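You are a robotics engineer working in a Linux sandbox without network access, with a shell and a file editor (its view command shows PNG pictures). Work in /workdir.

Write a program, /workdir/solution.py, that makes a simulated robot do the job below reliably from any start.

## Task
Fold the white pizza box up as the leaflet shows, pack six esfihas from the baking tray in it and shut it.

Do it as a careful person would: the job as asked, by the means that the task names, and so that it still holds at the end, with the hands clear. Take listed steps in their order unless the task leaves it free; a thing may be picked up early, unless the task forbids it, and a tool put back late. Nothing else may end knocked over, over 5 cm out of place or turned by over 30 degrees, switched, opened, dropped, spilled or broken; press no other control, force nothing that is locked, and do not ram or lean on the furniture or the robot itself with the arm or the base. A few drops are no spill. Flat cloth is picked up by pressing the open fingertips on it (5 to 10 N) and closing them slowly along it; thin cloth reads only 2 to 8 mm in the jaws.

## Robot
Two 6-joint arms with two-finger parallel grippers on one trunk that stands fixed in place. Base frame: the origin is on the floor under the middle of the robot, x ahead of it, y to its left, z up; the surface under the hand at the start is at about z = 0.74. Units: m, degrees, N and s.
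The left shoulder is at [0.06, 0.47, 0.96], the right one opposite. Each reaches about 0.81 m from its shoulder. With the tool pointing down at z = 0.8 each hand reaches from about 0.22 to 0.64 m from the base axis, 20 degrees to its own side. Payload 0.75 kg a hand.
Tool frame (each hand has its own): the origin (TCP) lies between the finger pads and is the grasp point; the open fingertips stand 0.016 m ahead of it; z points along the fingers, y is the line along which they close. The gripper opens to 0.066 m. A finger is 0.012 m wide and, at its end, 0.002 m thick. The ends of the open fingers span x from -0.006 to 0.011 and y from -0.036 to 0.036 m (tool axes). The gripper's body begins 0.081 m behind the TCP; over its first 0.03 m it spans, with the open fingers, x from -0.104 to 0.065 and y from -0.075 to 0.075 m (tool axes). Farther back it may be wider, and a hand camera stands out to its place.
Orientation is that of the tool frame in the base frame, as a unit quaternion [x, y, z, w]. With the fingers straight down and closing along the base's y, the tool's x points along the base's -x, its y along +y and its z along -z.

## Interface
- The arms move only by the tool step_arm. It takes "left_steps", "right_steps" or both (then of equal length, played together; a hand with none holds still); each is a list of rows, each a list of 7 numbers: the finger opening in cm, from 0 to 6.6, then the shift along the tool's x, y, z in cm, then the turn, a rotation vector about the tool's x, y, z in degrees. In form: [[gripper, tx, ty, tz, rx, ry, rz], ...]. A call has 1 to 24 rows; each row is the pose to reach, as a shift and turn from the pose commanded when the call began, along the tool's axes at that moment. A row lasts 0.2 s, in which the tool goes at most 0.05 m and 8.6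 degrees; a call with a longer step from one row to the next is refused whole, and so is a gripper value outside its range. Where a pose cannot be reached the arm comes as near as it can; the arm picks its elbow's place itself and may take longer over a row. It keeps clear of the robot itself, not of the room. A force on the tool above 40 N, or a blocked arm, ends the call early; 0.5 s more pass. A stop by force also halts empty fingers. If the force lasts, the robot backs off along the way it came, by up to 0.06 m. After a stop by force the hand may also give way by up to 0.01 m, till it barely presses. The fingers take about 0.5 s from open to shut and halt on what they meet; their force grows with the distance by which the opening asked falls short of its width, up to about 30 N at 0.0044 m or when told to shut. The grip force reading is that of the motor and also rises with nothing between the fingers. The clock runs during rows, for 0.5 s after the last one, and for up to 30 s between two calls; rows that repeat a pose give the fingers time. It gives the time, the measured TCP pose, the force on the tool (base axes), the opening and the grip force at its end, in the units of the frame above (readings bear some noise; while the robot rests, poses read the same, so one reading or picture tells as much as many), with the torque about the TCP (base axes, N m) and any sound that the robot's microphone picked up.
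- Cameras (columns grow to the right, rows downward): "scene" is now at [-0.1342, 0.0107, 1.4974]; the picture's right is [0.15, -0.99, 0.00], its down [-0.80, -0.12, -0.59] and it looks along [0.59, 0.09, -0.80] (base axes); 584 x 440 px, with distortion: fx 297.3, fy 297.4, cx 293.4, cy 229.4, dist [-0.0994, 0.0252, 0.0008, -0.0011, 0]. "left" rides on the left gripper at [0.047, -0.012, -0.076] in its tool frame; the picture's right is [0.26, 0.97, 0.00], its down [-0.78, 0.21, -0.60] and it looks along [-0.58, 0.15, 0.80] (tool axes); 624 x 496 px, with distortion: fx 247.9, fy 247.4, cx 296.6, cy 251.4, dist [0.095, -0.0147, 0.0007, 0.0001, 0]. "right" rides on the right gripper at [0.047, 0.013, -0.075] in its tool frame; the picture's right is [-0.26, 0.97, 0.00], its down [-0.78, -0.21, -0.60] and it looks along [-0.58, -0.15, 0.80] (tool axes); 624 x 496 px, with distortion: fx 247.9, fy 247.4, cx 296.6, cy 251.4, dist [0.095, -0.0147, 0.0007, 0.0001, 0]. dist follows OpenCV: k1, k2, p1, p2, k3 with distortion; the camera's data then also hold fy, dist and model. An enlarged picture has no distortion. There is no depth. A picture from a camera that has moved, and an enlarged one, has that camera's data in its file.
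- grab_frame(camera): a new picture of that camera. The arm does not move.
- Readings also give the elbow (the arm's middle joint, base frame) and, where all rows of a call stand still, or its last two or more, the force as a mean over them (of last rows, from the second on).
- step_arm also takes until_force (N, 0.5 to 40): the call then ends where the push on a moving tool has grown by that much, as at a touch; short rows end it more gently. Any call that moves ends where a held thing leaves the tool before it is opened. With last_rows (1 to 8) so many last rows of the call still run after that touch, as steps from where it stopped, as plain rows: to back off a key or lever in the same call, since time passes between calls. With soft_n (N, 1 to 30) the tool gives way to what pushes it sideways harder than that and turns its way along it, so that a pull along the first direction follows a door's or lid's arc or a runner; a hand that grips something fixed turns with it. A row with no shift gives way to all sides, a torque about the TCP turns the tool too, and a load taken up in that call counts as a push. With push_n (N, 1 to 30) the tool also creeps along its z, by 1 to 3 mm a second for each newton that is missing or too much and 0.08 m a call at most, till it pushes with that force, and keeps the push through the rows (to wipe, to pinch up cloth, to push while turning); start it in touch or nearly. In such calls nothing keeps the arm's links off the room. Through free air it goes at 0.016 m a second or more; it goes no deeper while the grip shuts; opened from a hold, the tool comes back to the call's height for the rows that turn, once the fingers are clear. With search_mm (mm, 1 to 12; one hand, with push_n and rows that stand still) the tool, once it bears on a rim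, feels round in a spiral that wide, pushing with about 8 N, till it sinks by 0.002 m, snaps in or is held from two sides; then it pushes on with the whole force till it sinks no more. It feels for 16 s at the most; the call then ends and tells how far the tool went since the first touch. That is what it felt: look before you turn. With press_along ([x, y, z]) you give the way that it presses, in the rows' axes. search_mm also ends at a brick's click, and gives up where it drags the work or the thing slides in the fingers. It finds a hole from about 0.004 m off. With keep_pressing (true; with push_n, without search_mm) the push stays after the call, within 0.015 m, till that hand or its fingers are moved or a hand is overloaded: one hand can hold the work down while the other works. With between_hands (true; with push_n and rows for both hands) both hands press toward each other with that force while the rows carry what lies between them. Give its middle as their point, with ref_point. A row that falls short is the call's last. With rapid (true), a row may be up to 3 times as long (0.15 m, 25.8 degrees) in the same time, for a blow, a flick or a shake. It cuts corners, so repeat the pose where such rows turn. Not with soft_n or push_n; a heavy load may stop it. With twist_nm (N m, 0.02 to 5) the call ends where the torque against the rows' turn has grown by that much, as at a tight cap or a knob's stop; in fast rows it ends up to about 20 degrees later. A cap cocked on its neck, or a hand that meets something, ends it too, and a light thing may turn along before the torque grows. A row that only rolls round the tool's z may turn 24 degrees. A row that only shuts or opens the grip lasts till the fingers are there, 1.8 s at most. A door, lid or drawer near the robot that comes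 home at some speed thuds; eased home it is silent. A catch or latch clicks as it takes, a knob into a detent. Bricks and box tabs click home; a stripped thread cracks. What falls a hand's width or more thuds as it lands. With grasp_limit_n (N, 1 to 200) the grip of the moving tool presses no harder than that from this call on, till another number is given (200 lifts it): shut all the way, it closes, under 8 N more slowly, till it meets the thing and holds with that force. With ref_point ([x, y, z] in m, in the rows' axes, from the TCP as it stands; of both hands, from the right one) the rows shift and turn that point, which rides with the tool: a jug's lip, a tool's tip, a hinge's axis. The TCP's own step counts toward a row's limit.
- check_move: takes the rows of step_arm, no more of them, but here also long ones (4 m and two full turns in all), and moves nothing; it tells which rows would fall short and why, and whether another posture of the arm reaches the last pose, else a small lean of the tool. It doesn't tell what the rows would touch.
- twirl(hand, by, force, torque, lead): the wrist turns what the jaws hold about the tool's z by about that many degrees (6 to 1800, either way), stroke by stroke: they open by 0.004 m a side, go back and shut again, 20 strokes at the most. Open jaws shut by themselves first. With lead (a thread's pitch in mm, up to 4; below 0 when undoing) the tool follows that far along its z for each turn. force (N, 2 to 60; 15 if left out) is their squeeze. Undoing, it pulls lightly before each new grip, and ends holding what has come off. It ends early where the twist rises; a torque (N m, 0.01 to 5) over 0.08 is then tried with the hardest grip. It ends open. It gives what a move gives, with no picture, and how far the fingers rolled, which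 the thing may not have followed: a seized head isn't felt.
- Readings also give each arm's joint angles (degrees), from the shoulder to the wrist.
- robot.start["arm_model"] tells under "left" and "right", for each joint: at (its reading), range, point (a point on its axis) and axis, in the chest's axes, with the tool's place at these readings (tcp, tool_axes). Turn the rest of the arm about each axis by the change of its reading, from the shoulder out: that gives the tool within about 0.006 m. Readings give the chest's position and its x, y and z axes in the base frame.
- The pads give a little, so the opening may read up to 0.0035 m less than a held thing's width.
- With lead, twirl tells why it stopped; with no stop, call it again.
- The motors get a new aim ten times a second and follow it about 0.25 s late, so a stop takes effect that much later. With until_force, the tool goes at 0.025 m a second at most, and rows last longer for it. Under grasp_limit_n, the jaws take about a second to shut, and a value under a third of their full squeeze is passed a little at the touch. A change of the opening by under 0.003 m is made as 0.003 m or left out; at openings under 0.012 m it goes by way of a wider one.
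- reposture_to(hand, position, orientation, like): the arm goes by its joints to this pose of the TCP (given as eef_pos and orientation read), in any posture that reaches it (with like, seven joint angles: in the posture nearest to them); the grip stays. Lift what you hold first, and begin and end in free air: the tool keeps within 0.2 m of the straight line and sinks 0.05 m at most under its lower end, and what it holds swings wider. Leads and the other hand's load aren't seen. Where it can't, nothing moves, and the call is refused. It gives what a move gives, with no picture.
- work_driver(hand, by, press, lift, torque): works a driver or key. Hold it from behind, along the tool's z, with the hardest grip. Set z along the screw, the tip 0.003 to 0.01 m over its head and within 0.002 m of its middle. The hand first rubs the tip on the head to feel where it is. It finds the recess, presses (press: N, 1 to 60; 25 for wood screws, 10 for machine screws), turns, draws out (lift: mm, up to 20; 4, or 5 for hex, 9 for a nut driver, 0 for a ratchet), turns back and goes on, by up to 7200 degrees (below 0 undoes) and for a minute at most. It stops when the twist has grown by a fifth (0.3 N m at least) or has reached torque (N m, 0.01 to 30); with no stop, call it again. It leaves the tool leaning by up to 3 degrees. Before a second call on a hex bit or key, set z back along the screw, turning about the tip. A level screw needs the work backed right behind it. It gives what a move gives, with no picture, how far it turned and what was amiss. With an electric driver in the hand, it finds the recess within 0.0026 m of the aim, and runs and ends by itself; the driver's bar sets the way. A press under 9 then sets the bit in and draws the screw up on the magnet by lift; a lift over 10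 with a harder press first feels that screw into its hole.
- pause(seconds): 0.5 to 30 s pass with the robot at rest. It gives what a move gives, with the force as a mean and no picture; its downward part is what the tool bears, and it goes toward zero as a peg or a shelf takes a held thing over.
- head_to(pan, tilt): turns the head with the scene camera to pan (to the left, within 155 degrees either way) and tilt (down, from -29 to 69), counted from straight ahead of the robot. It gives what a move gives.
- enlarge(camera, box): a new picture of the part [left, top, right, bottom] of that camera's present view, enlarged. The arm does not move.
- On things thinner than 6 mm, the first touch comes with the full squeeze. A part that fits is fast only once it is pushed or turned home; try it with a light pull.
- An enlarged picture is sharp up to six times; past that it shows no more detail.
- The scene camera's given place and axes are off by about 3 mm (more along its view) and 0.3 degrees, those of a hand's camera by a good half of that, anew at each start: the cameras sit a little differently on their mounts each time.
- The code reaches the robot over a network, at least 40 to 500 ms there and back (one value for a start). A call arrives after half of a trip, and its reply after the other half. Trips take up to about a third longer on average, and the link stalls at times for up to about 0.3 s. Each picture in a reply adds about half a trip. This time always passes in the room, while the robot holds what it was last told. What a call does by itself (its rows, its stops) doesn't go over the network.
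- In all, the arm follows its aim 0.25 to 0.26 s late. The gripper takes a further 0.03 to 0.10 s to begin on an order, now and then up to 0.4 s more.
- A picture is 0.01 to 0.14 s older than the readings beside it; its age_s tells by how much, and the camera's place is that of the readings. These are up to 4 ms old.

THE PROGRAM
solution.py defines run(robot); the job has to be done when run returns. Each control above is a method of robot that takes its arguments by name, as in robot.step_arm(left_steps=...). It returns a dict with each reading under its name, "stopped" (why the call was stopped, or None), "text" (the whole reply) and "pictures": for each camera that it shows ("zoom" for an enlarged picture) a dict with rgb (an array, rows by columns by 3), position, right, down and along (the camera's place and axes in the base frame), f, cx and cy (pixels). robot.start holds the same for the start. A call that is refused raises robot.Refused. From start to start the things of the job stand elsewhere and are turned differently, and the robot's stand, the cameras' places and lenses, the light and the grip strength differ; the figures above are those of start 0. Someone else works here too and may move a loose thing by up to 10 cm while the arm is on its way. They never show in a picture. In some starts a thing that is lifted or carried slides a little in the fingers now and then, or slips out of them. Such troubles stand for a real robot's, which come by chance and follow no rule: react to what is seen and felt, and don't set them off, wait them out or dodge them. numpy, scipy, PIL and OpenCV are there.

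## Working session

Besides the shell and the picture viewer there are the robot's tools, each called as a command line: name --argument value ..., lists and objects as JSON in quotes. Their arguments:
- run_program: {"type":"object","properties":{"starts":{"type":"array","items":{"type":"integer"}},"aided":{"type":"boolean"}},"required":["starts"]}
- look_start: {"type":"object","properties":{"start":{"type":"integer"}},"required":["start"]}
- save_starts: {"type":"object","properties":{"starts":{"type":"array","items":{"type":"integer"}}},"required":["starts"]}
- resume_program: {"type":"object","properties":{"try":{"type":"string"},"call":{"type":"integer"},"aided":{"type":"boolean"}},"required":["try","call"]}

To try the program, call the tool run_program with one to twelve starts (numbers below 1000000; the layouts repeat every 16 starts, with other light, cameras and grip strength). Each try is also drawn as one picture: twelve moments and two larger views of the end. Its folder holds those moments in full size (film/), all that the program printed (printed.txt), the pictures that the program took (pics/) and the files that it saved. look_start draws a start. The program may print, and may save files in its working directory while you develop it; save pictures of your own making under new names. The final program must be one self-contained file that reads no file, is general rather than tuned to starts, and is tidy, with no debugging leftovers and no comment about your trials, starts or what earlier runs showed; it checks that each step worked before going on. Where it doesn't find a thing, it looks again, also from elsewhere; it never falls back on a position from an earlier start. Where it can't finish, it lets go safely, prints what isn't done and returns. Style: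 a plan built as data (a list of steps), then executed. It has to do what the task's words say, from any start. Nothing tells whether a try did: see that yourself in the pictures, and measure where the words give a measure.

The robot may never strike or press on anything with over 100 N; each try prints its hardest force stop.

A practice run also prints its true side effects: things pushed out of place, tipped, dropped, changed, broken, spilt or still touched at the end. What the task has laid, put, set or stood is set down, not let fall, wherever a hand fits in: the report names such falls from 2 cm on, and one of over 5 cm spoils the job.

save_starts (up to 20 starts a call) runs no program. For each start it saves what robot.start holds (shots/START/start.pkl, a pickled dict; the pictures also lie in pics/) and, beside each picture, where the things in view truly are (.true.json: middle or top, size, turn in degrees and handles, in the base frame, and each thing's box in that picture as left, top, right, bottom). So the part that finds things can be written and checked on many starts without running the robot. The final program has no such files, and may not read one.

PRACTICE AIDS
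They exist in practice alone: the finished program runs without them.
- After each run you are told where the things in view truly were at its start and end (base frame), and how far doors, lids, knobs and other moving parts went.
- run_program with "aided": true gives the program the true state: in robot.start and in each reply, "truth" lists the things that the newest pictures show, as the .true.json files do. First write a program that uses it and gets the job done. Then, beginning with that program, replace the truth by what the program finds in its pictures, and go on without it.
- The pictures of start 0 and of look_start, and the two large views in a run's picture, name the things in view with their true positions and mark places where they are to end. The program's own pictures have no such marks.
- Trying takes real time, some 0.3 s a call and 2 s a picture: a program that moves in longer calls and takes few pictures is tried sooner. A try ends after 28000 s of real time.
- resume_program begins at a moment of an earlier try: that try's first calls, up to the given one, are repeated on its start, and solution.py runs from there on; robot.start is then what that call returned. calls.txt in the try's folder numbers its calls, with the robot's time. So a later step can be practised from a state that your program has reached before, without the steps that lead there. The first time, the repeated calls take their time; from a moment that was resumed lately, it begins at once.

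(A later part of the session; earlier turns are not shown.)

```bash
cd /workdir; cp clean_v1.py solution.py; cat src/g_fold.py
```

```text
# ---------------------------------------------------------------- folding

INSIDE, OUTSIDE = -1, 1  # the finger toward the box's middle, and the one beyond the crease
RAISED = 14  # the least angle at which a finger gets a hold on a flap
SPOTS = 0, 35, -35, 70, -70  # along a side
LENGTH = {'side': SIDE, 'front ear': 54.7, 'back ear': 49.8, 'wing': WING, 'flap': 34.5}


def length_of(name):
    return next(length for part, length in LENGTH.items() if name.endswith(part))


def ears_of(name):
    return [ear for ear in NAMES if PANELS[ear].parent == name]


def sprung_back(angle):
    """Where a crease comes to rest after being bent that far."""
    return 0.6 * (angle - 13.5)


class Crease:
    """The upright plane across a crease, at one spot along it.

    In it s runs outward from the crease and z up from the table. The hand leans
    inward by a positive angle; sign tells which of its fingers is the outside one.
    """

    def __init__(self, cell, name, along, sign):
        self.cell, self.name, self.sign = cell, name, sign
        self.out = np.array([*PANELS[name].out, 0.0])
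        self.spot = np.where(self.out, [*PANELS[name].hinge, 0], [along, along, 0])

    def at(self, s, z, lean, gap, finger=0, grip=None):
        """The pose with one fingertip, or the point between the two, at (s, z)."""
        out, (cos, sin) = self.cell.box.axes @ self.out, cs(lean)
        across = out * cos + UP * sin
        point = self.cell.box.to_world(self.spot) + out * s + UP * z - finger * across * gap / 2
        return Pose(point, frame(out * sin - UP * cos, across * self.sign), gap if grip is None else grip)

    def astride(self, angle, radius, grip=0):
        """The pose with the fingers along a flap that stands at this angle."""
        return self.at(*radius * cs(angle) + (0, CARD / 2), angle - 90, grip)

    def arc(self, start, end, radius):
        return [self.astride(angle, radius) for angle in steps(start, end, 7)]

    def tip(self, finger):
        """Where a fingertip is now."""
        arm, box = self.cell.left, self.cell.box
        point, axes, _ = arm.pose()
        point = box.to_box(point + finger * self.sign * axes[:, 1] * arm.width / 2) - self.spot
        return point @ self.out, point[2]

    def touch(self, pose, push):
        """Come down on the table or the card, and count heights from what is felt."""
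        self.spot[2] += self.cell.left.touch(pose, push)

    def edge(self, name=None):
        """Where the underside of a flap's free edge is."""
        name, box = name or self.name, self.cell.box
        panel, index = PANELS[name], NAMES.index(name)
        reach = INNER if name == 'inner wall' else length_of(name)
        point = np.where(self.out, [*panel.hinge, 0], [*self.spot[:2], 0]) + self.out * reach
        R, t = box.frames()[:2]
        point = box.to_box(R[index] @ point + t[index]) - self.spot
        return np.array([point @ self.out, point[2]])

    def fork(self, edge, lean, depth):
        """Poses that bring the outside finger under a raised edge and the other over it, and how deep."""
        cos, sin = cs(-lean)
        depth = min(depth, (edge[1] - 2) / cos)
        s, z = edge - depth * np.array([sin, cos])
        gap = np.clip((edge[1] - z + 11) / sin, 28, 62)
        way = (edge[0] + 16, edge[1] + 40), (edge[0] + 14, z + 6), (edge[0] + 4, z), (s, z)
        return [self.at(*point, lean, gap, OUTSIDE) for point in way], depth


def creases(cell, name, spots):
    return [Crease(cell, name, along, sign) for along in spots for sign in (1, -1)]


def ear_creases(cell, ear):
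    return creases(cell, ear, [PANELS[ear].hinge[0]])


def slide_in(arm, way):
    """Follow the poses of a fork, slowly where it is close."""
    arm.path(way[1:2])
    arm.settle()
    arm.path(way[2:], step=6)


def pry_poses(crease, edge, top):
    return ([crease.at(edge + 7, z, -7, OPEN, OUTSIDE) for z in (60, 0)]
            + [crease.at(edge - OPEN, 3, lean, 58, INSIDE) for lean in steps(0, top, 8)])


def pry(cell, options, outcome, edge, press, squeeze, leans, bump=0, short=9, movable=True):
    """Lift a lying flap: squeeze its edge toward a fingertip pressed on the card behind it, and lean inward."""
    arm = cell.left
    crease = cell.begin(options, lambda c: pry_poses(c, edge, leans[-1]), [outcome], movable)
    arm.path([crease.at(edge + 7, 20, -7, OPEN, OUTSIDE)])
    crease.touch(crease.at(edge + 7, 0, -7, OPEN, OUTSIDE), 1)
    arm.path([crease.at(edge - bump, 0, -7, OPEN, OUTSIDE)], 2, step=4)
    arm.path([crease.at(crease.tip(OUTSIDE)[0], 0, -1.5, OPEN, OUTSIDE)], press)
    anchor = crease.tip(INSIDE)[0]
    arm.fingers(OPEN - short - 3, grasp_limit_n=squeeze)
    for lean in leans:
        press = arm.press_on([crease.at(anchor, 3, lean, arm.width - 1, INSIDE, arm.width - short)], press, swing=4)
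        if arm.read('gripper_force') < 1:
            break
    anchor, gap = crease.tip(INSIDE)[0], arm.width
    arm.goal = crease.at(anchor, 3, lean, gap, INSIDE)
    arm.path([arm.goal, crease.at(anchor, 3, lean - 10, min(OPEN, gap + 15), INSIDE)], 5, grasp_limit_n=200)
    arm.path([crease.at(anchor - 2, 12, lean - 15, OPEN, INSIDE), crease.at(anchor - 2, 60, lean / 3, OPEN, INSIDE)])


def lift_ear(cell, ear, **options):
    edge = length_of(ear) * cs(cell.box[ear])[0]
    pry(cell, ear_creases(cell, ear), {ear: 22}, edge, 16, 4, (18, 34), bump=3, **options)


def lever_side(cell, side):
    """Start a side's crease: raise one of its ears, then pry by that ear's edge."""
    ears = {-138: side.replace('side', 'front ear'), 135: side.replace('side', 'back ear')}
    first = bool(max(cell.box['near side'], cell.box['far side']) < 60)

    def room_at(spot, places):
        # Until one side stands the box is hard to move, so the place must also suit the next moves.
        pairs = zip(creases(cell, side, [spot]), creases(cell, side, [spot / 2]))
        return cell.room_for([pry_poses(crease, 40, 36) + first * ([later.astride(70, 70, 40)] + later.arc(65, 140, 7))
                              for crease, later in pairs], places)

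    def effort(spot):
        here, ear = room_at(spot, cell.here())[0], ears[spot]
        lifting = cell.room_for([pry_poses(c, length_of(ear), 34) for c in ear_creases(cell, ear)], cell.here())[0]
        moving = 0 if here > 1 else 2 - min(1, room_at(spot, cell.free_places()).max())
        return moving + (cell.box[ear] <= RAISED) * (1 + 1.5 * (lifting < 1))

    spot = min(ears, key=effort)
    if cell.box[ears[spot]] <= RAISED:
        return lift_ear(cell, ears[spot])
    cell.require(lambda places: room_at(spot, places))
    pry(cell, creases(cell, side, [spot]), {side: 20}, 40, 20, 12, (12, 24, 36), bump=1, movable=False)


def pry_side(cell, side):
    edge = cs(cell.box[side]) @ (SIDE, CARD / 2)
    pry(cell, creases(cell, side, SPOTS), {side: 40}, edge, 20, 10, (12, 24, 36, 46), short=7)


def release(arm, crease, start, angle, radius):
    """Bring a pinched flap back to where it will stay, open and draw out."""
    arm.path(crease.arc(start, angle, radius), 3, swing=8)
    arm.path([crease.astride(angle, radius, 16)])
    arm.path([crease.astride(angle, 65, 16)])


def bite_side(cell, side):
    """Take a half raised side between the fingers and turn it well past upright."""
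    arm, (cos, sin) = cell.left, cs(cell.box[side])
    inner = np.array([8 * cos - 1.5 * sin, 1.5 + 8 * sin + 1.5 * cos])
    edge = np.array([SIDE * cos + 1.5 * sin, 1.5 + SIDE * sin - 1.5 * cos])
    across, back = cs(-20), cs(70)
    gap, depth = (edge - inner) @ across, (edge - inner) @ back
    middle = inner + across * gap / 2

    def entry(crease):
        return [crease.at(*middle + back * rise, -20, gap + slack)
                for rise, slack in ((depth + 30, 18), (depth + 8, 18), (5, 12), (2, 0))]

    outcome = {side: 70, **{ear: cell.box[ear] / 3 for ear in ears_of(side)}}
    crease = cell.begin(creases(cell, side, SPOTS), lambda c: entry(c) + c.arc(70, 140, 7), [outcome])
    slide_in(arm, entry(crease))
    arm.path([crease.astride(70, SIDE - depth)], 5, step=3)
    arm.path(crease.arc(70, 130, 7), 8, swing=8)
    arm.path([crease.astride(138, 7)], 6, swing=2)
    release(arm, crease, 138, 78, 7)


def draw_over(cell, name, spots, anchor, top):
    """Bend a standing flap almost flat: one fingertip stands on the card inside, the other draws the flap over."""
    arm, start, length = cell.left, cell.box[name], length_of(name)
    foot, reach, leans, gaps = np.array([-anchor, 3.0]), length - 12, [], []
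    for angle in np.r_[start, steps(start, top, 6)]:
        along = cs(angle)
        root = 1.5 * along[::-1] * [1, -1] + (0, 1.5) - foot
        if angle <= 135:
            lean = min(45, 0.95 * (angle - start))
            gap = (root + length * along) @ cs(lean)
            reach = min(length - 10, (gap * cs(lean) - root) @ along)
        else:
            lean, gap = min(45, bearing(root + reach * along)), np.linalg.norm(root + reach * along)
            reach -= 0.8
        leans.append(lean)
        gaps.append(min(OPEN, gap))

    def stroke(crease):
        return [crease.at(*foot, lean, gap, INSIDE, gap - 4) for lean, gap in zip(leans, gaps)]

    outcome = {name: sprung_back(top - 6), **{ear: -3 for ear in ears_of(name)}}
    crease = cell.begin(creases(cell, name, spots), lambda c: [c.at(-anchor, 75, 0, OPEN, INSIDE)] + stroke(c),
                        [outcome])
    arm.path([crease.at(-anchor, 15, 0, OPEN, INSIDE)])
    crease.touch(crease.at(*foot, 0, OPEN, INSIDE), 2)
    arm.path([crease.at(*foot, 0, OPEN, INSIDE)], 18)
    push = arm.press_on(stroke(crease), 18, swing=8)
    s, gaps = crease.tip(INSIDE)[0], np.linspace(arm.width + 4, OPEN, 8)
    arm.path([crease.at(s, 3, lean, gap, INSIDE) for lean, gap in zip((30, 35, 35, 30, 22, 14, 6, 0), gaps)],
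             0.6 * push, swing=8)
    arm.path([crease.at(s + 4, 15, 0, OPEN, INSIDE), crease.at(s + 4, 60, 0, OPEN, INSIDE)])


def roll_ear(cell, ear, top, radius, height, rest):
    """Pinch an ear of a standing side from above and roll it inward."""
    arm, panel, start = cell.left, PANELS[ear], cell.box[ear]
    across = np.array([np.sign(panel.hinge[0]), 0, 0])

    def at(crease, angle, height, grip):
        box, (cos, sin) = cell.box, cs(min(87, max(80, cell.box[panel.parent]) + angle / 4))
        upright, inward = across * cos + UP * sin, UP * cos - across * sin
        cos, sin = cs(angle)
        point = across * SIDE_U + crease.out * EAR_V + upright * height + (crease.out * cos + inward * sin) * radius
        return Pose(box.to_world(point + UP * CARD / 2),
                    box.axes @ frame(-upright, (inward * cos - crease.out * sin) * crease.sign), grip)

    def arc(crease, first, last):
        return [at(crease, angle, height, 0) for angle in steps(first, last, 10)]

    crease = cell.begin(creases(cell, ear, [across[0] * 80]), lambda c: [at(c, start, 70, 32)] + arc(c, start, top),
                        [{ear: sprung_back(top - 6)}])
    arm.path([at(crease, start, height, 32)])
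    arm.fingers(0)
    arm.path(arc(crease, start, top), 10, swing=8)
    arm.path(arc(crease, top, rest), 5, swing=8)
    arm.path([at(crease, rest, height, 16)])
    arm.path([at(crease, rest, 68, 16)])


def rock(cell, wall, top):
    """Start a lying wall's crease: pinch a folded ear and rock the box up on that wall."""
    arm = cell.left

    def at(crease, angle, grip=0, height=11):
        cos, sin = cs(angle)
        return crease.at(height * sin - 3.5 * cos, 1.5 + height * cos + 3.5 * sin, -angle, grip)

    def arc(crease, start, end):
        return [at(crease, angle) for angle in steps(start, end, 8)]

    crease = cell.begin(creases(cell, wall, (-76, 76)), lambda c: [c.at(0, 72, 0, 30)] + arc(c, 0, top),
                        [{wall: sprung_back(top - 10)}], rises=True)
    arm.path([crease.at(0, 17, 0, 30)])
    arm.path([at(crease, 0, 0, 15)])
    arm.path([at(crease, 0)], 8)
    arm.path(arc(crease, 0, top), 8)
    arm.path(arc(crease, top, 0), 3)
    arm.path([at(crease, 0, 20, 14)])
    arm.path([crease.at(0, 75, 0, 20)])


def bend_tab(cell, name, spots, top, rest):
    """Fork a flap of the hovering lid, pinch it and turn it up."""
    arm = cell.left

    def poses(crease):
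        way, depth = crease.fork(crease.edge(), -36, 26)
        return way + crease.arc(54, top, length_of(name) - depth)

    crease = cell.begin(creases(cell, name, spots), poses, [{name: sprung_back(top - 5)}])
    way, depth = crease.fork(crease.edge(), -36, 26)
    radius = length_of(name) - depth
    slide_in(arm, way)
    arm.path([crease.astride(54, radius)], 2, step=4)
    arm.path(crease.arc(54, top, radius), 5, swing=8)
    release(arm, crease, top, rest, radius)


# ---------------------------------------------------------------- the double front wall

STRIP = 'front wall', 'wall top', 'inner wall'


def strip_at(*angles):
    return dict(zip(STRIP, angles))


# A wall top that lies on the ears holds the sides upright.
UPRIGHT = {name: 89 for name in NAMES if name.endswith(('side', 'front ear'))}
CAUGHT, LOCKED = {**UPRIGHT, **strip_at(90, 75, 104)}, {**UPRIGHT, **strip_at(89, 89, 90)}
SPRUNG = [strip_at(50, 56, 54), strip_at(48, 50, 15), strip_at(48, 7, 47)]


def slopes(box):
    """The angles of the strip's three panels to the table."""
    return np.cumsum([box[name] for name in STRIP])


def on_strip(crease, angles, radius, grip=0):
    """The pose with the fingers along the inner wall, that far from its crease, for these slopes of the strip."""
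    point = cs(np.array(angles, float)) @ (FRONT, TOP, radius) + (0, CARD / 2)
    return crease.at(*point, angles[2] - 90, grip)


def raise_strip(cell):
    """Fork the strip's raised edge and swing the whole strip up by it."""
    arm = cell.left

    def swing(crease):
        return [on_strip(crease, (t - 28, t - 14, t), 16) for t in np.linspace(50, 105, 9)]

    crease = cell.begin(creases(cell, 'front wall', [0]), lambda c: c.fork(c.edge('inner wall'), -48, 23)[0] + swing(c),
                        [strip_at(20, 10, 10)])
    slide_in(arm, crease.fork(crease.edge('inner wall'), -48, 23)[0])
    arm.path([on_strip(crease, (20, 31, 42), 16)], step=4)
    arm.path(swing(crease), swing=8)
    arm.path([on_strip(crease, (0.8 * t - 4, 0.9 * t - 2, t), 16) for t in np.linspace(95, 42, 8)], swing=8)
    arm.path([on_strip(crease, (30, 36, 42), 16, 22)])
    arm.path([on_strip(crease, (30, 36, 42), 60, 22)])


def raise_wall(cell):
    """Slide the fingers down the strip to the front wall and turn that past upright."""
    arm, back = cell.left, cs(42)
    deep = FRONT * cs(cell.box['front wall']) + (0, CARD / 2) - back * (FRONT - 28) + 3 * cs(-48)

    def entry(crease):
        return [crease.at(*deep + back * rise, -48, gap) for rise, gap in ((95, 30), (70, 30), (30, 22), (0, 18))]

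    crease = cell.begin(creases(cell, 'front wall', [0]), lambda c: entry(c) + c.arc(42, 103, 28), [{'front wall': 49}])
    slide_in(arm, entry(crease))
    arm.path([crease.astride(42, 28)], 3, step=4)
    arm.path(crease.arc(42, 103, 28), 5, swing=8)
    arm.path(crease.arc(103, 62, 28), 2, swing=8)
    arm.path([crease.astride(62, 28, 16)])
    arm.path([crease.astride(60, 72, 18), crease.astride(60, 105, 18)])


def fold_strip(cell):
    """Fold the strip over the ears and clamp it till the tabs catch; a strip that is curled needs no rolling."""
    start = slopes(cell.box)
    if start[2] < 145:
        return roll_strip(cell, start)

    def entry(crease):
        point, axes, gap = curling(crease, start)[0]
        return [Pose(point - back * axes[:, 2] + up * UP, axes, gap + 14) for back, up in ((45, 20), (25, 2), (0, 0))]

    crease = cell.begin(creases(cell, 'front wall', [0]),
                        lambda c: entry(c) + curling(c, start) + [c.at(-24, 4, 8, 30, INSIDE)], [CAUGHT] + SPRUNG)
    slide_in(cell.left, entry(crease))
    clamp_strip(cell, crease, start)


def rolling(crease, start, radius, end):
    """Poses that roll the pinched strip to this slope; a wall top not yet creased bends once the wall is upright."""
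    wall, poses = min(92, 144 - start[2] + start[0]), []
    for share in np.linspace(0, 1, 16):
        raised, slope = min(1, share / (0.9 if radius > 0 else 0.6)), start[2] + share * (end - start[2])
        top = slope - (start[2] - start[1] + 8 * raised) * (radius > 0)
        poses.append(on_strip(crease, (start[0] + raised * (wall - start[0]), top, slope), radius))
    return poses


def pinch_and_roll(cell, start, radius, end, outcomes, later=lambda crease: []):
    arm = cell.left
    crease = cell.begin(creases(cell, 'front wall', [0]),
                        lambda c: [on_strip(c, start, 65, 24)] + rolling(c, start, radius, end) + later(c), outcomes)
    roll = rolling(crease, start, radius, end)
    arm.path([roll[0]._replace(grip=18), roll[0]])
    expect(arm.width > 0.8, 'the strip is not in the fingers')
    arm.path(roll[1:10], 3, swing=8)
    arm.path(roll[10:], 7, swing=8)
    return crease


def crease_top(cell):
    """Start the wall top's crease: the pinching fingers reach past the inner wall's crease and keep that straight."""
    rest, radius = np.array([50, 80, 80]), -TOP / 2
    crease = pinch_and_roll(cell, slopes(cell.box), radius, 156, [strip_at(50, 28, 0)])
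    cell.left.path([on_strip(crease, angles, radius) for angles in np.linspace((90, 146, 146), rest, 8)], 2, swing=8)
    cell.left.path([on_strip(crease, rest, radius, 18)])
    cell.left.path([on_strip(crease, rest, 65, 18)])


def roll_strip(cell, start):
    """Roll the inner wall over by a pinch, and get one finger to each side of the double wall."""
    arm = cell.left
    crease = pinch_and_roll(cell, start, 18, 160, [CAUGHT] + SPRUNG,
                            lambda c: [c.at(-29, 46, -25, 44, INSIDE), c.at(-24, 4, 8, 30, INSIDE)])
    # The upper finger holds the inner wall down while the other comes out from under it and takes its place.
    s, z = crease.tip(OUTSIDE)
    way = (s, z - 1, 70, 8), (0.7 * s - 7, z - 3, 62, 18), (0.3 * s - 17, 47, 48, 28), (-24, 45, 30, 32)
    arm.path([crease.at(*pose, OUTSIDE) for pose in way], 10, step=4, swing=7)
    arm.path([crease.at(-24, 45, -24, 32, OUTSIDE)], 10, swing=7)
    expect(crease.tip(OUTSIDE)[1] < 54, 'the inner wall does not go down')
    arm.path([crease.at(-24, 45, -24, 2, OUTSIDE)], 10)
    arm.path([crease.at(-26, 46, 25, 2, INSIDE)], 8, swing=7)
    arm.path([crease.at(-26, 46, 25, gap, INSIDE) for gap in range(8, 51, 6)], 8)
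    arm.path([crease.at(-26, 46, -22, 50, INSIDE)], 8, swing=7)
    clamp_strip(cell, crease, np.array([86, 174, 188]))


def curling(crease, start):
    """Poses that curl the strip on from these slopes: one fingertip on the inner wall, the other behind the wall."""
    poses = []
    for share in np.linspace(0, 1, 7):
        wall, top, inner = start + np.minimum(1, share / np.array([0.7, 0.7, 1])) * ((90, 182, 220) - start)
        pressing = cs(np.array([wall, top, inner, inner - 90])) @ (FRONT, TOP, 21, 1.5) + (0, CARD / 2)
        span = cs(np.array([wall, wall - 90])) @ (32, 2.5 + 4 * (share == 0)) + (0, CARD / 2) - pressing
        lean = max(-58, bearing(span))
        poses.append(crease.at(*pressing, lean, span @ cs(lean), INSIDE))
    return poses


def clamp_strip(cell, crease, start):
    """Push the inner wall down with a fingertip, squeeze it to the front wall and lower its tabs into their slots."""
    arm, lean = cell.left, 12
    arm.path(curling(crease, start), 7, step=4)
    arm.path([crease.at(-25, 18, lean / 2, 28, INSIDE), crease.at(-23, 9, lean, 27, INSIDE, 24.5)], 7, step=4)
    if crease.tip(INSIDE)[1] > 13:
        arm.path([arm.goal], 14)
    # The leaning fingers lift the inner wall as they close, so that its tabs ride over the base.
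    z = max(6, crease.tip(INSIDE)[1])
    arm.goal = crease.at(-23, z + 1, lean, 27, INSIDE)
    arm.path([crease.at(-16, z + 2, lean, 19.5, INSIDE, 15), crease.at(-8.5, z + 2, lean, 12, INSIDE, 0)], step=2)
    arm.fingers(0)
    for lift in (4, 7, 10):
        if arm.width > 15:
            arm.path([crease.at(-8.5, z + lift, lean + lift, 12, INSIDE, 0)], step=1.5, swing=2)
    if arm.width < 15:
        for squeeze in (12, 8, 5, 3):
            arm.path([crease.at(-8.5, z - 4, lean, 12, INSIDE, 0)], 3 + 0.4 * arm.read('gripper_force'),
                     grasp_limit_n=squeeze)
    arm.fingers(30)
    arm.path([crease.at(-5, z + 4, 0, OPEN)], grasp_limit_n=200)
    arm.path([arm.goal.above(85)])


def press_strip(cell):
    """Press the wall top with both fingertips until the tabs click home."""
    arm = cell.left

    def at(crease, z):
        return Pose(cell.box.to_world((0, -101, z)), frame(-UP, cell.box.axes[:, 0] * crease.sign), 40)

    crease = cell.begin(creases(cell, 'front wall', [0]), lambda c: [at(c, 95), at(c, 44)], [CAUGHT] + SPRUNG)
    arm.path([at(crease, 57)])
    arm.settle()
    for push, z in ((3, 47), (7, 46), (13, 45)):
        arm.path([at(crease, z)], push)
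    arm.path([at(crease, 99)])
    if cell.clicks >= 2:
        cell.box, cell.outcomes, cell.locked = cell.box.bent(LOCKED), [], True
```

```bash
cd /workdir; cat src/p_plan.py; cat src/f_cell.py
```

```text
# ---------------------------------------------------------------- the plan

Step = namedtuple('Step', 'done move arguments', defaults=[()])
Stage = namedtuple('Stage', 'title steps look', defaults=[Cell.look])
ALLOWANCE = 18  # for one step; its own move costs 3, and moving the box for it 1


def bent(goal):
    """A test for one of these creases having reached its angle."""
    return lambda cell: any(cell.box[name] >= angle for name, angle in goal.items())


def side_steps(which):
    side = which + ' side'
    return [Step(bent({side: 14}), lever_side, [side]),
            Step(bent({side: 32}), pry_side, [side]),
            Step(bent({side: 60}), bite_side, [side]),
            Step(bent({side: 78}), draw_over, [side, (0, 45, -45), 45, 162])]


def ear_steps(which):
    front, back = which + ' front ear', which + ' back ear'
    return [Step(bent({front: 70}), roll_ear, [front, 148, 36, 18, 85]),
            Step(bent({back: 81}), roll_ear, [back, 162, 40, 22, 95])]


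def wing_steps(which):
    wing = which + ' wing'
    return [Step(bent({wing: 45}), bend_tab, [wing, (260, 225, 295), 126, 75]),
            Step(bent({wing: 86}), draw_over, [wing, (260, 225, 295), 38, 173])]


PLAN = [
    Stage('find the box', [Step(lambda cell: cell.left.measured, Cell.start)]),
    Stage('fold the sides up', side_steps('far') + side_steps('near')),
    Stage('fold the four ears in', ear_steps('near') + ear_steps('far')),
    Stage('fold the front wall up and roll it over the ears', [
        Step(bent({'front wall': 9, STRIP: 34}), rock, ['front wall', 44]),
        Step(bent({STRIP: 34}), raise_strip),
        Step(bent({'front wall': 42, STRIP: 85}), raise_wall),
        Step(bent({STRIP: 66}), crease_top),
        Step(bent({'front wall': 82}), fold_strip),
        Step(lambda cell: cell.locked, press_strip)]),
    Stage('raise the back wall and the lid', [Step(bent({'back wall': 7}), rock, ['back wall', 46])]),
    Stage('fold the wings and the flap in', wing_steps('far') + wing_steps('near')
          + [Step(bent({'flap': 50}), bend_tab, ['flap', [0], 116, 75])]),
    Stage('pack six esfihas', [Step(lambda cell: cell.right.measured, measure_right)]
          + [Step(holds(count), pack_esfiha) for count in range(1, BATCH + 1)], Cell.take_stock),
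    Stage('shut the lid', [Step(bent({LONG: 162}), shut_lid), Step(bent({LONG: 175}), press_lid)], Cell.check_lid),
]


def attempt(cell, step):
    """Make a step's move, or move the box for it; returns what that cost of the step's allowance."""
    try:
        step.move(cell, *step.arguments)
        return 3
    except Misplaced as need:
        move_box(cell, *need.args)
        return 1


def let_go(cell):
    for arm in (cell.right, cell.left):
        with suppress(Retry):
            arm.let_go()


def work(cell, stage):
    """Go on with the first step of a stage that is not done, and look after each move; True once all are done."""
    spent, index, moved = [0] * len(stage.steps), 0, False
    while spent[index] < ALLOWANCE + 6:
        try:
            if moved and cell.left.measured:
                stage.look(cell)
            pending = [k for k, step in enumerate(stage.steps) if not step.done(cell)]
            if not pending or spent[pending[0]] >= ALLOWANCE:
                return not pending
            index, moved = pending[0], True
            spent[index] += attempt(cell, stage.steps[index])
        except Exception as reason:
            print('trying again:', reason)
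            spent[index] += 2
            let_go(cell)
    return False


def run(robot):
    cell, remaining = Cell(robot), list(PLAN)
    while remaining and work(cell, remaining[0]):
        del remaining[0]
    let_go(cell)
    for arm in (cell.right, cell.left):
        with suppress(Retry):
            arm.park()
    print('not done: ' + '; '.join(stage.title for stage in remaining) if remaining else 'the box is packed and shut')
# ---------------------------------------------------------------- looking and making room

PLACES = np.array(list(product(range(250, 521, 10), range(-40, 641, 20), range(-50, 51, 5))), float)
RIGHT_HALF = np.array(list(product((200, 700), (-420, 180), [TABLE])))  # of the table, where the right hand reaches
BATCH = 6


class Cell:
    """The robot's arms, and what is known of the room and the box."""

    def __init__(self, robot):
        self.robot, self.reply, self.clicks, self.locked = robot, robot.start, 0, False
        self.room, self.box, self.scene = Room(), None, None
        self.packed, self.outside, self.vacated = [], [], []  # esfihas in the box and elsewhere, spots on the tray
        self.focus, self.outcomes = None, []  # the crease being worked, and the angles that this may leave
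        self.left, self.right = Arm(self, 'left'), Arm(self, 'right')

    def call(self, control, **arguments):
        try:
            self.reply = getattr(self.robot, control)(**arguments)
        except self.robot.Refused as refusal:
            raise Retry(str(refusal))
        self.clicks += len(re.findall(r'\bclick\b', self.reply['text']))
        return self.reply

    def ceiling(self):
        """The height above which a hand is clear of the box."""
        return max(90, self.extent()[:, 2].max() - TABLE + 15) if self.box else 90

    def overview(self):
        """A picture of the whole table, with both arms out of the way."""
        self.right.park()
        self.left.park()
        self.call('head_to', pan=15, tilt=50)
        self.scene = View(self.robot.grab_frame(camera='scene')['pictures']['scene'], self.room)
        return self.scene

    def close_up(self, points):
        """An enlarged picture of these points and what lies round them, from where the head took its overview."""
        pixels = self.scene.project(points)
        part = np.clip([pixels.min(0) - 10, pixels.max(0) + 10], 0, self.scene.light.shape[::-1]).astype(int)
        return View(self.robot.enlarge(camera='scene', box=part.ravel().tolist())['pictures']['zoom'], self.room)

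    def guesses(self):
        """The shapes that the box may have now."""
        return [self.box.bent(outcome) for outcome in self.outcomes + [{}]] if self.box else []

    def extent(self):
        return np.vstack([box.rim() for box in self.guesses()])

    def esfihas_outside(self):
        """The esfihas that are not in the box; while one is missing, a wider and then a hand's picture is searched."""
        middle, found = RIGHT_HALF.mean(0), []
        for picture in (lambda: self.close_up(RIGHT_HALF), lambda: self.scene,
                        lambda: self.peer(self.right, middle, -UP, self.ceiling() + 220)):
            if len(found) + len(self.packed) < BATCH:
                found += [e for e in find_esfihas(picture(), middle, 330) if abs(self.box.to_box(e)[:2]).max() > 110
                          and all(np.linalg.norm(e - other) > 35 for other in found)]
        self.right.park()
        return found

    def survey(self):
        """Find the box, the tray and the free part of the table from above."""
        view = self.overview()
        guesses = [Box((400, 220, 0), box.angles) for box in self.guesses()] or [Box((400, 220, 0))]
        fit = max((Fit([view], box).searched(260, 45, 12).refined(FIXED, (5, 3, 2)) for box in guesses), key=Fit.merit)
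        expect(fit.agreement() > 0.45, 'the box is not seen')
        self.box = Fit([self.close_up(fit.box.rim())], fit.box).refined(FIXED, (12, 8, 5, 3, 2)).box
        if not self.packed:
            esfihas = self.esfihas_outside()
            expect(len(esfihas) > 3, 'the tray is not seen')
            self.room.survey(view, self.box, esfihas)

    def measure(self, arm, count):
        """Measure an arm's errors from pictures of the box, taken in postures as unlike as can be."""
        choices = [choice for spot in product((-90, 90), (-120, 120, 320), [0])
                   for choice in arm.viewpoints(self.box.to_world(spot), 230, (-25, 0, 20, 40))]
        expect(len(choices) >= count, 'the hand cannot get a view of the box')
        joints = np.array([arm.solve(pose.point, pose.axes, posture) for pose, posture in choices])
        joints *= [3, 3, 2, 0.6, 1, 0.6]
        nearest, views = -np.linalg.norm(joints - np.median(joints, 0), axis=1), []
        arm.error[:] = 0
        for index in range(count + 4):
            pick = nearest.argmax()
            distance = np.linalg.norm(joints - joints[pick], axis=1)
            nearest = np.minimum(nearest, distance) if index else distance
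            arm.go(*choices[pick])
            view = arm.view()
            if align_camera(view, self.box):
                views.append(view)
                misses = arm.fit(views)
                if misses.max() > 8:
                    del views[misses.argmax()]
                    arm.fit(views)
            if len(views) == count:
                return views
        raise Retry('the pictures of the box do not agree')

    def start(self):
        """Find the box, and measure the left arm by pictures of it and a touch on it."""
        self.survey()
        arm, views = self.left, self.measure(self.left, 8)
        spots = [Pose(self.box.to_world((u, v, CARD)), about(2, azimuth) @ about(1, 180), 40)
                 for u, v, azimuth in product((0, -60, 60), (0, 60), (0, -45))]
        spot = max(spots, key=lambda pose: min(12, arm.margin(*stack([pose]), BENT)))
        arm.go(spot.above(40), BENT)
        arm.touch(spot, 2)
        arm.fit(views, touched=arm.joints())
        arm.path([spot.above(40)])
        arm.measured = True

    def peer(self, arm, target, sight, distance):
        """A picture from the viewpoint that looks at the target most nearly along this line of sight."""
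        def cost(choice):
            pose, posture = choice
            line = unit(target - pose.point - pose.axes @ (CAMERA - TIP))
            travel = abs(arm.solve(pose.point, pose.axes, posture) - arm.joints()).max()
            return travel / 10 + arccos(line @ sight) + arccos(line @ pose.axes @ SIGHT) / 2

        inward = unit((SHOULDER[arm.side] - target) * [1, 1, 0])
        choices = [choice for inset in (0, 60, 120)
                   for choice in arm.viewpoints(target + inset * inward, distance, (-25, -5, 15, 35))]
        expect(choices, 'the hand cannot get a view')
        arm.go(*min(choices, key=cost))
        return arm.view()

    def look(self):
        """Match the box anew to pictures from the head and the left hand, two if a crease has been worked."""
        spot, out = (self.focus.spot * [1, 1, 0], self.focus.out) if self.focus else (0 * UP, np.array([0.0, -1, 0]))
        self.right.park()
        for attempt in range(3):
            views = [self.peer(self.left, self.box.to_world(spot + 10 * UP), -cs(slant) @ [UP, self.box.axes @ out],
                               self.ceiling() + 140 + 40 * attempt)
                     for slant in ((25, -35) if self.outcomes or attempt else (0,))]
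            box = locate([self.close_up(self.extent())] + views, self.box, self.outcomes)
            if box:
                self.box, self.focus, self.outcomes = box, None, []
                return
            if attempt:
                self.survey()
        raise Retry('the box is not seen')

    def take_stock(self):
        """Match the box anew, and see from above which esfihas lie in it and which do not."""
        self.look()
        self.overview()
        close = self.close_up(self.box.to_world(list(product((-120, 120), (-120, 220), (0, 45)))))
        fit = Fit([close], self.box).refined(FIXED, (12, 8, 5, 3))
        expect(fit.agreement() > 0.45, 'the box is not seen')
        seen = [fit.box.to_box(e)[:2] for e in find_esfihas(fit.views[0], fit.box.origin, 140)]
        self.packed = [e for e in seen if abs(e).max() < 100]
        self.outside = self.esfihas_outside()

    def check_lid(self):
        """Match the box anew from above, where all of a raised lid is in sight."""
        self.overview()
        box = locate([self.close_up(self.extent())], self.box, self.outcomes)
        if box:
            self.box, self.outcomes = box, []
        else:
            self.look()

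    def confirm(self, arm, leeway=7):
        """Whether the head and this hand, from where it is, see the box as it was; they make its place finer."""
        box = locate([self.close_up(self.extent()), arm.view()], self.box, [])
        if box and box.is_like(self.box, leeway):
            self.box = Box(box.place, self.box.angles)
            return True
        return False

    def approach(self, crease, hover, posture, outcomes):
        """Bring the left hand over its work, and make sure from there that the box is still as it was."""
        self.left.go(hover(), posture)
        if not self.confirm(self.left):
            before, self.focus = self.box, crease
            self.look()
            expect(self.box.is_like(before), 'the box has moved')
            self.left.go(hover(), posture)
        self.focus, self.outcomes = crease if outcomes else None, outcomes

    def margins(self, arm, poses, posture, places):
        """The room that the arm would have for these poses with the box at each of these places."""
        points, axes = stack(poses)
        spin = about(2, places[:, 2] - self.box.place[2])
        points = (points - self.box.origin) @ np.swapaxes(spin, 1, 2) + TABLE * UP
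        return arm.margin(points + np.c_[places[:, :2], 0 * places[:, 0]][:, None], spin[:, None] @ axes, posture)

    def room_for(self, paths, places):
        """The left arm's room at each of these places for the best of these paths, in its better posture."""
        return np.max([self.margins(self.left, path, p, places) for path in paths for p in (BENT, FLIPPED)], 0)

    def here(self):
        return self.box.place[None]

    def free_places(self):
        return PLACES[self.room.for_box(self.box, PLACES) > 0]

    def require(self, room_at):
        """Raise Misplaced if a move has too little room here, by this function of places, and the box can be moved."""
        here = room_at(self.here())[0]
        if here < 1:
            places = self.free_places()
            there = room_at(places)
            shift = there.max() > here + 4 and plan_move(self, places, there)
            if shift:
                raise Misplaced(*shift)
            expect(here > -10, 'the box cannot be moved')

    def choose(self, options, poses):
        """The option and posture that leave the left arm most room for its poses."""
        pairs = list(product(options, (BENT, FLIPPED)))
        rooms = [self.margins(self.left, poses(option), posture, self.here())[0] for option, posture in pairs]
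        return pairs[np.argmax(np.minimum(rooms, 12) - 0.2 * np.arange(len(pairs)))]

    def begin(self, options, poses, outcomes, movable=True, rises=False):
        """Choose among creases for a move with these poses, and bring the hand to the first pose."""
        if movable:
            self.require(lambda places: np.minimum(self.room_for(map(poses, options), places),
                                                   self.room.for_box(self.box, places, rises) + 25 * (not rises)))
        crease, posture = self.choose(options, poses)
        self.approach(crease, lambda: poses(crease)[0], posture, outcomes)
        return crease
```

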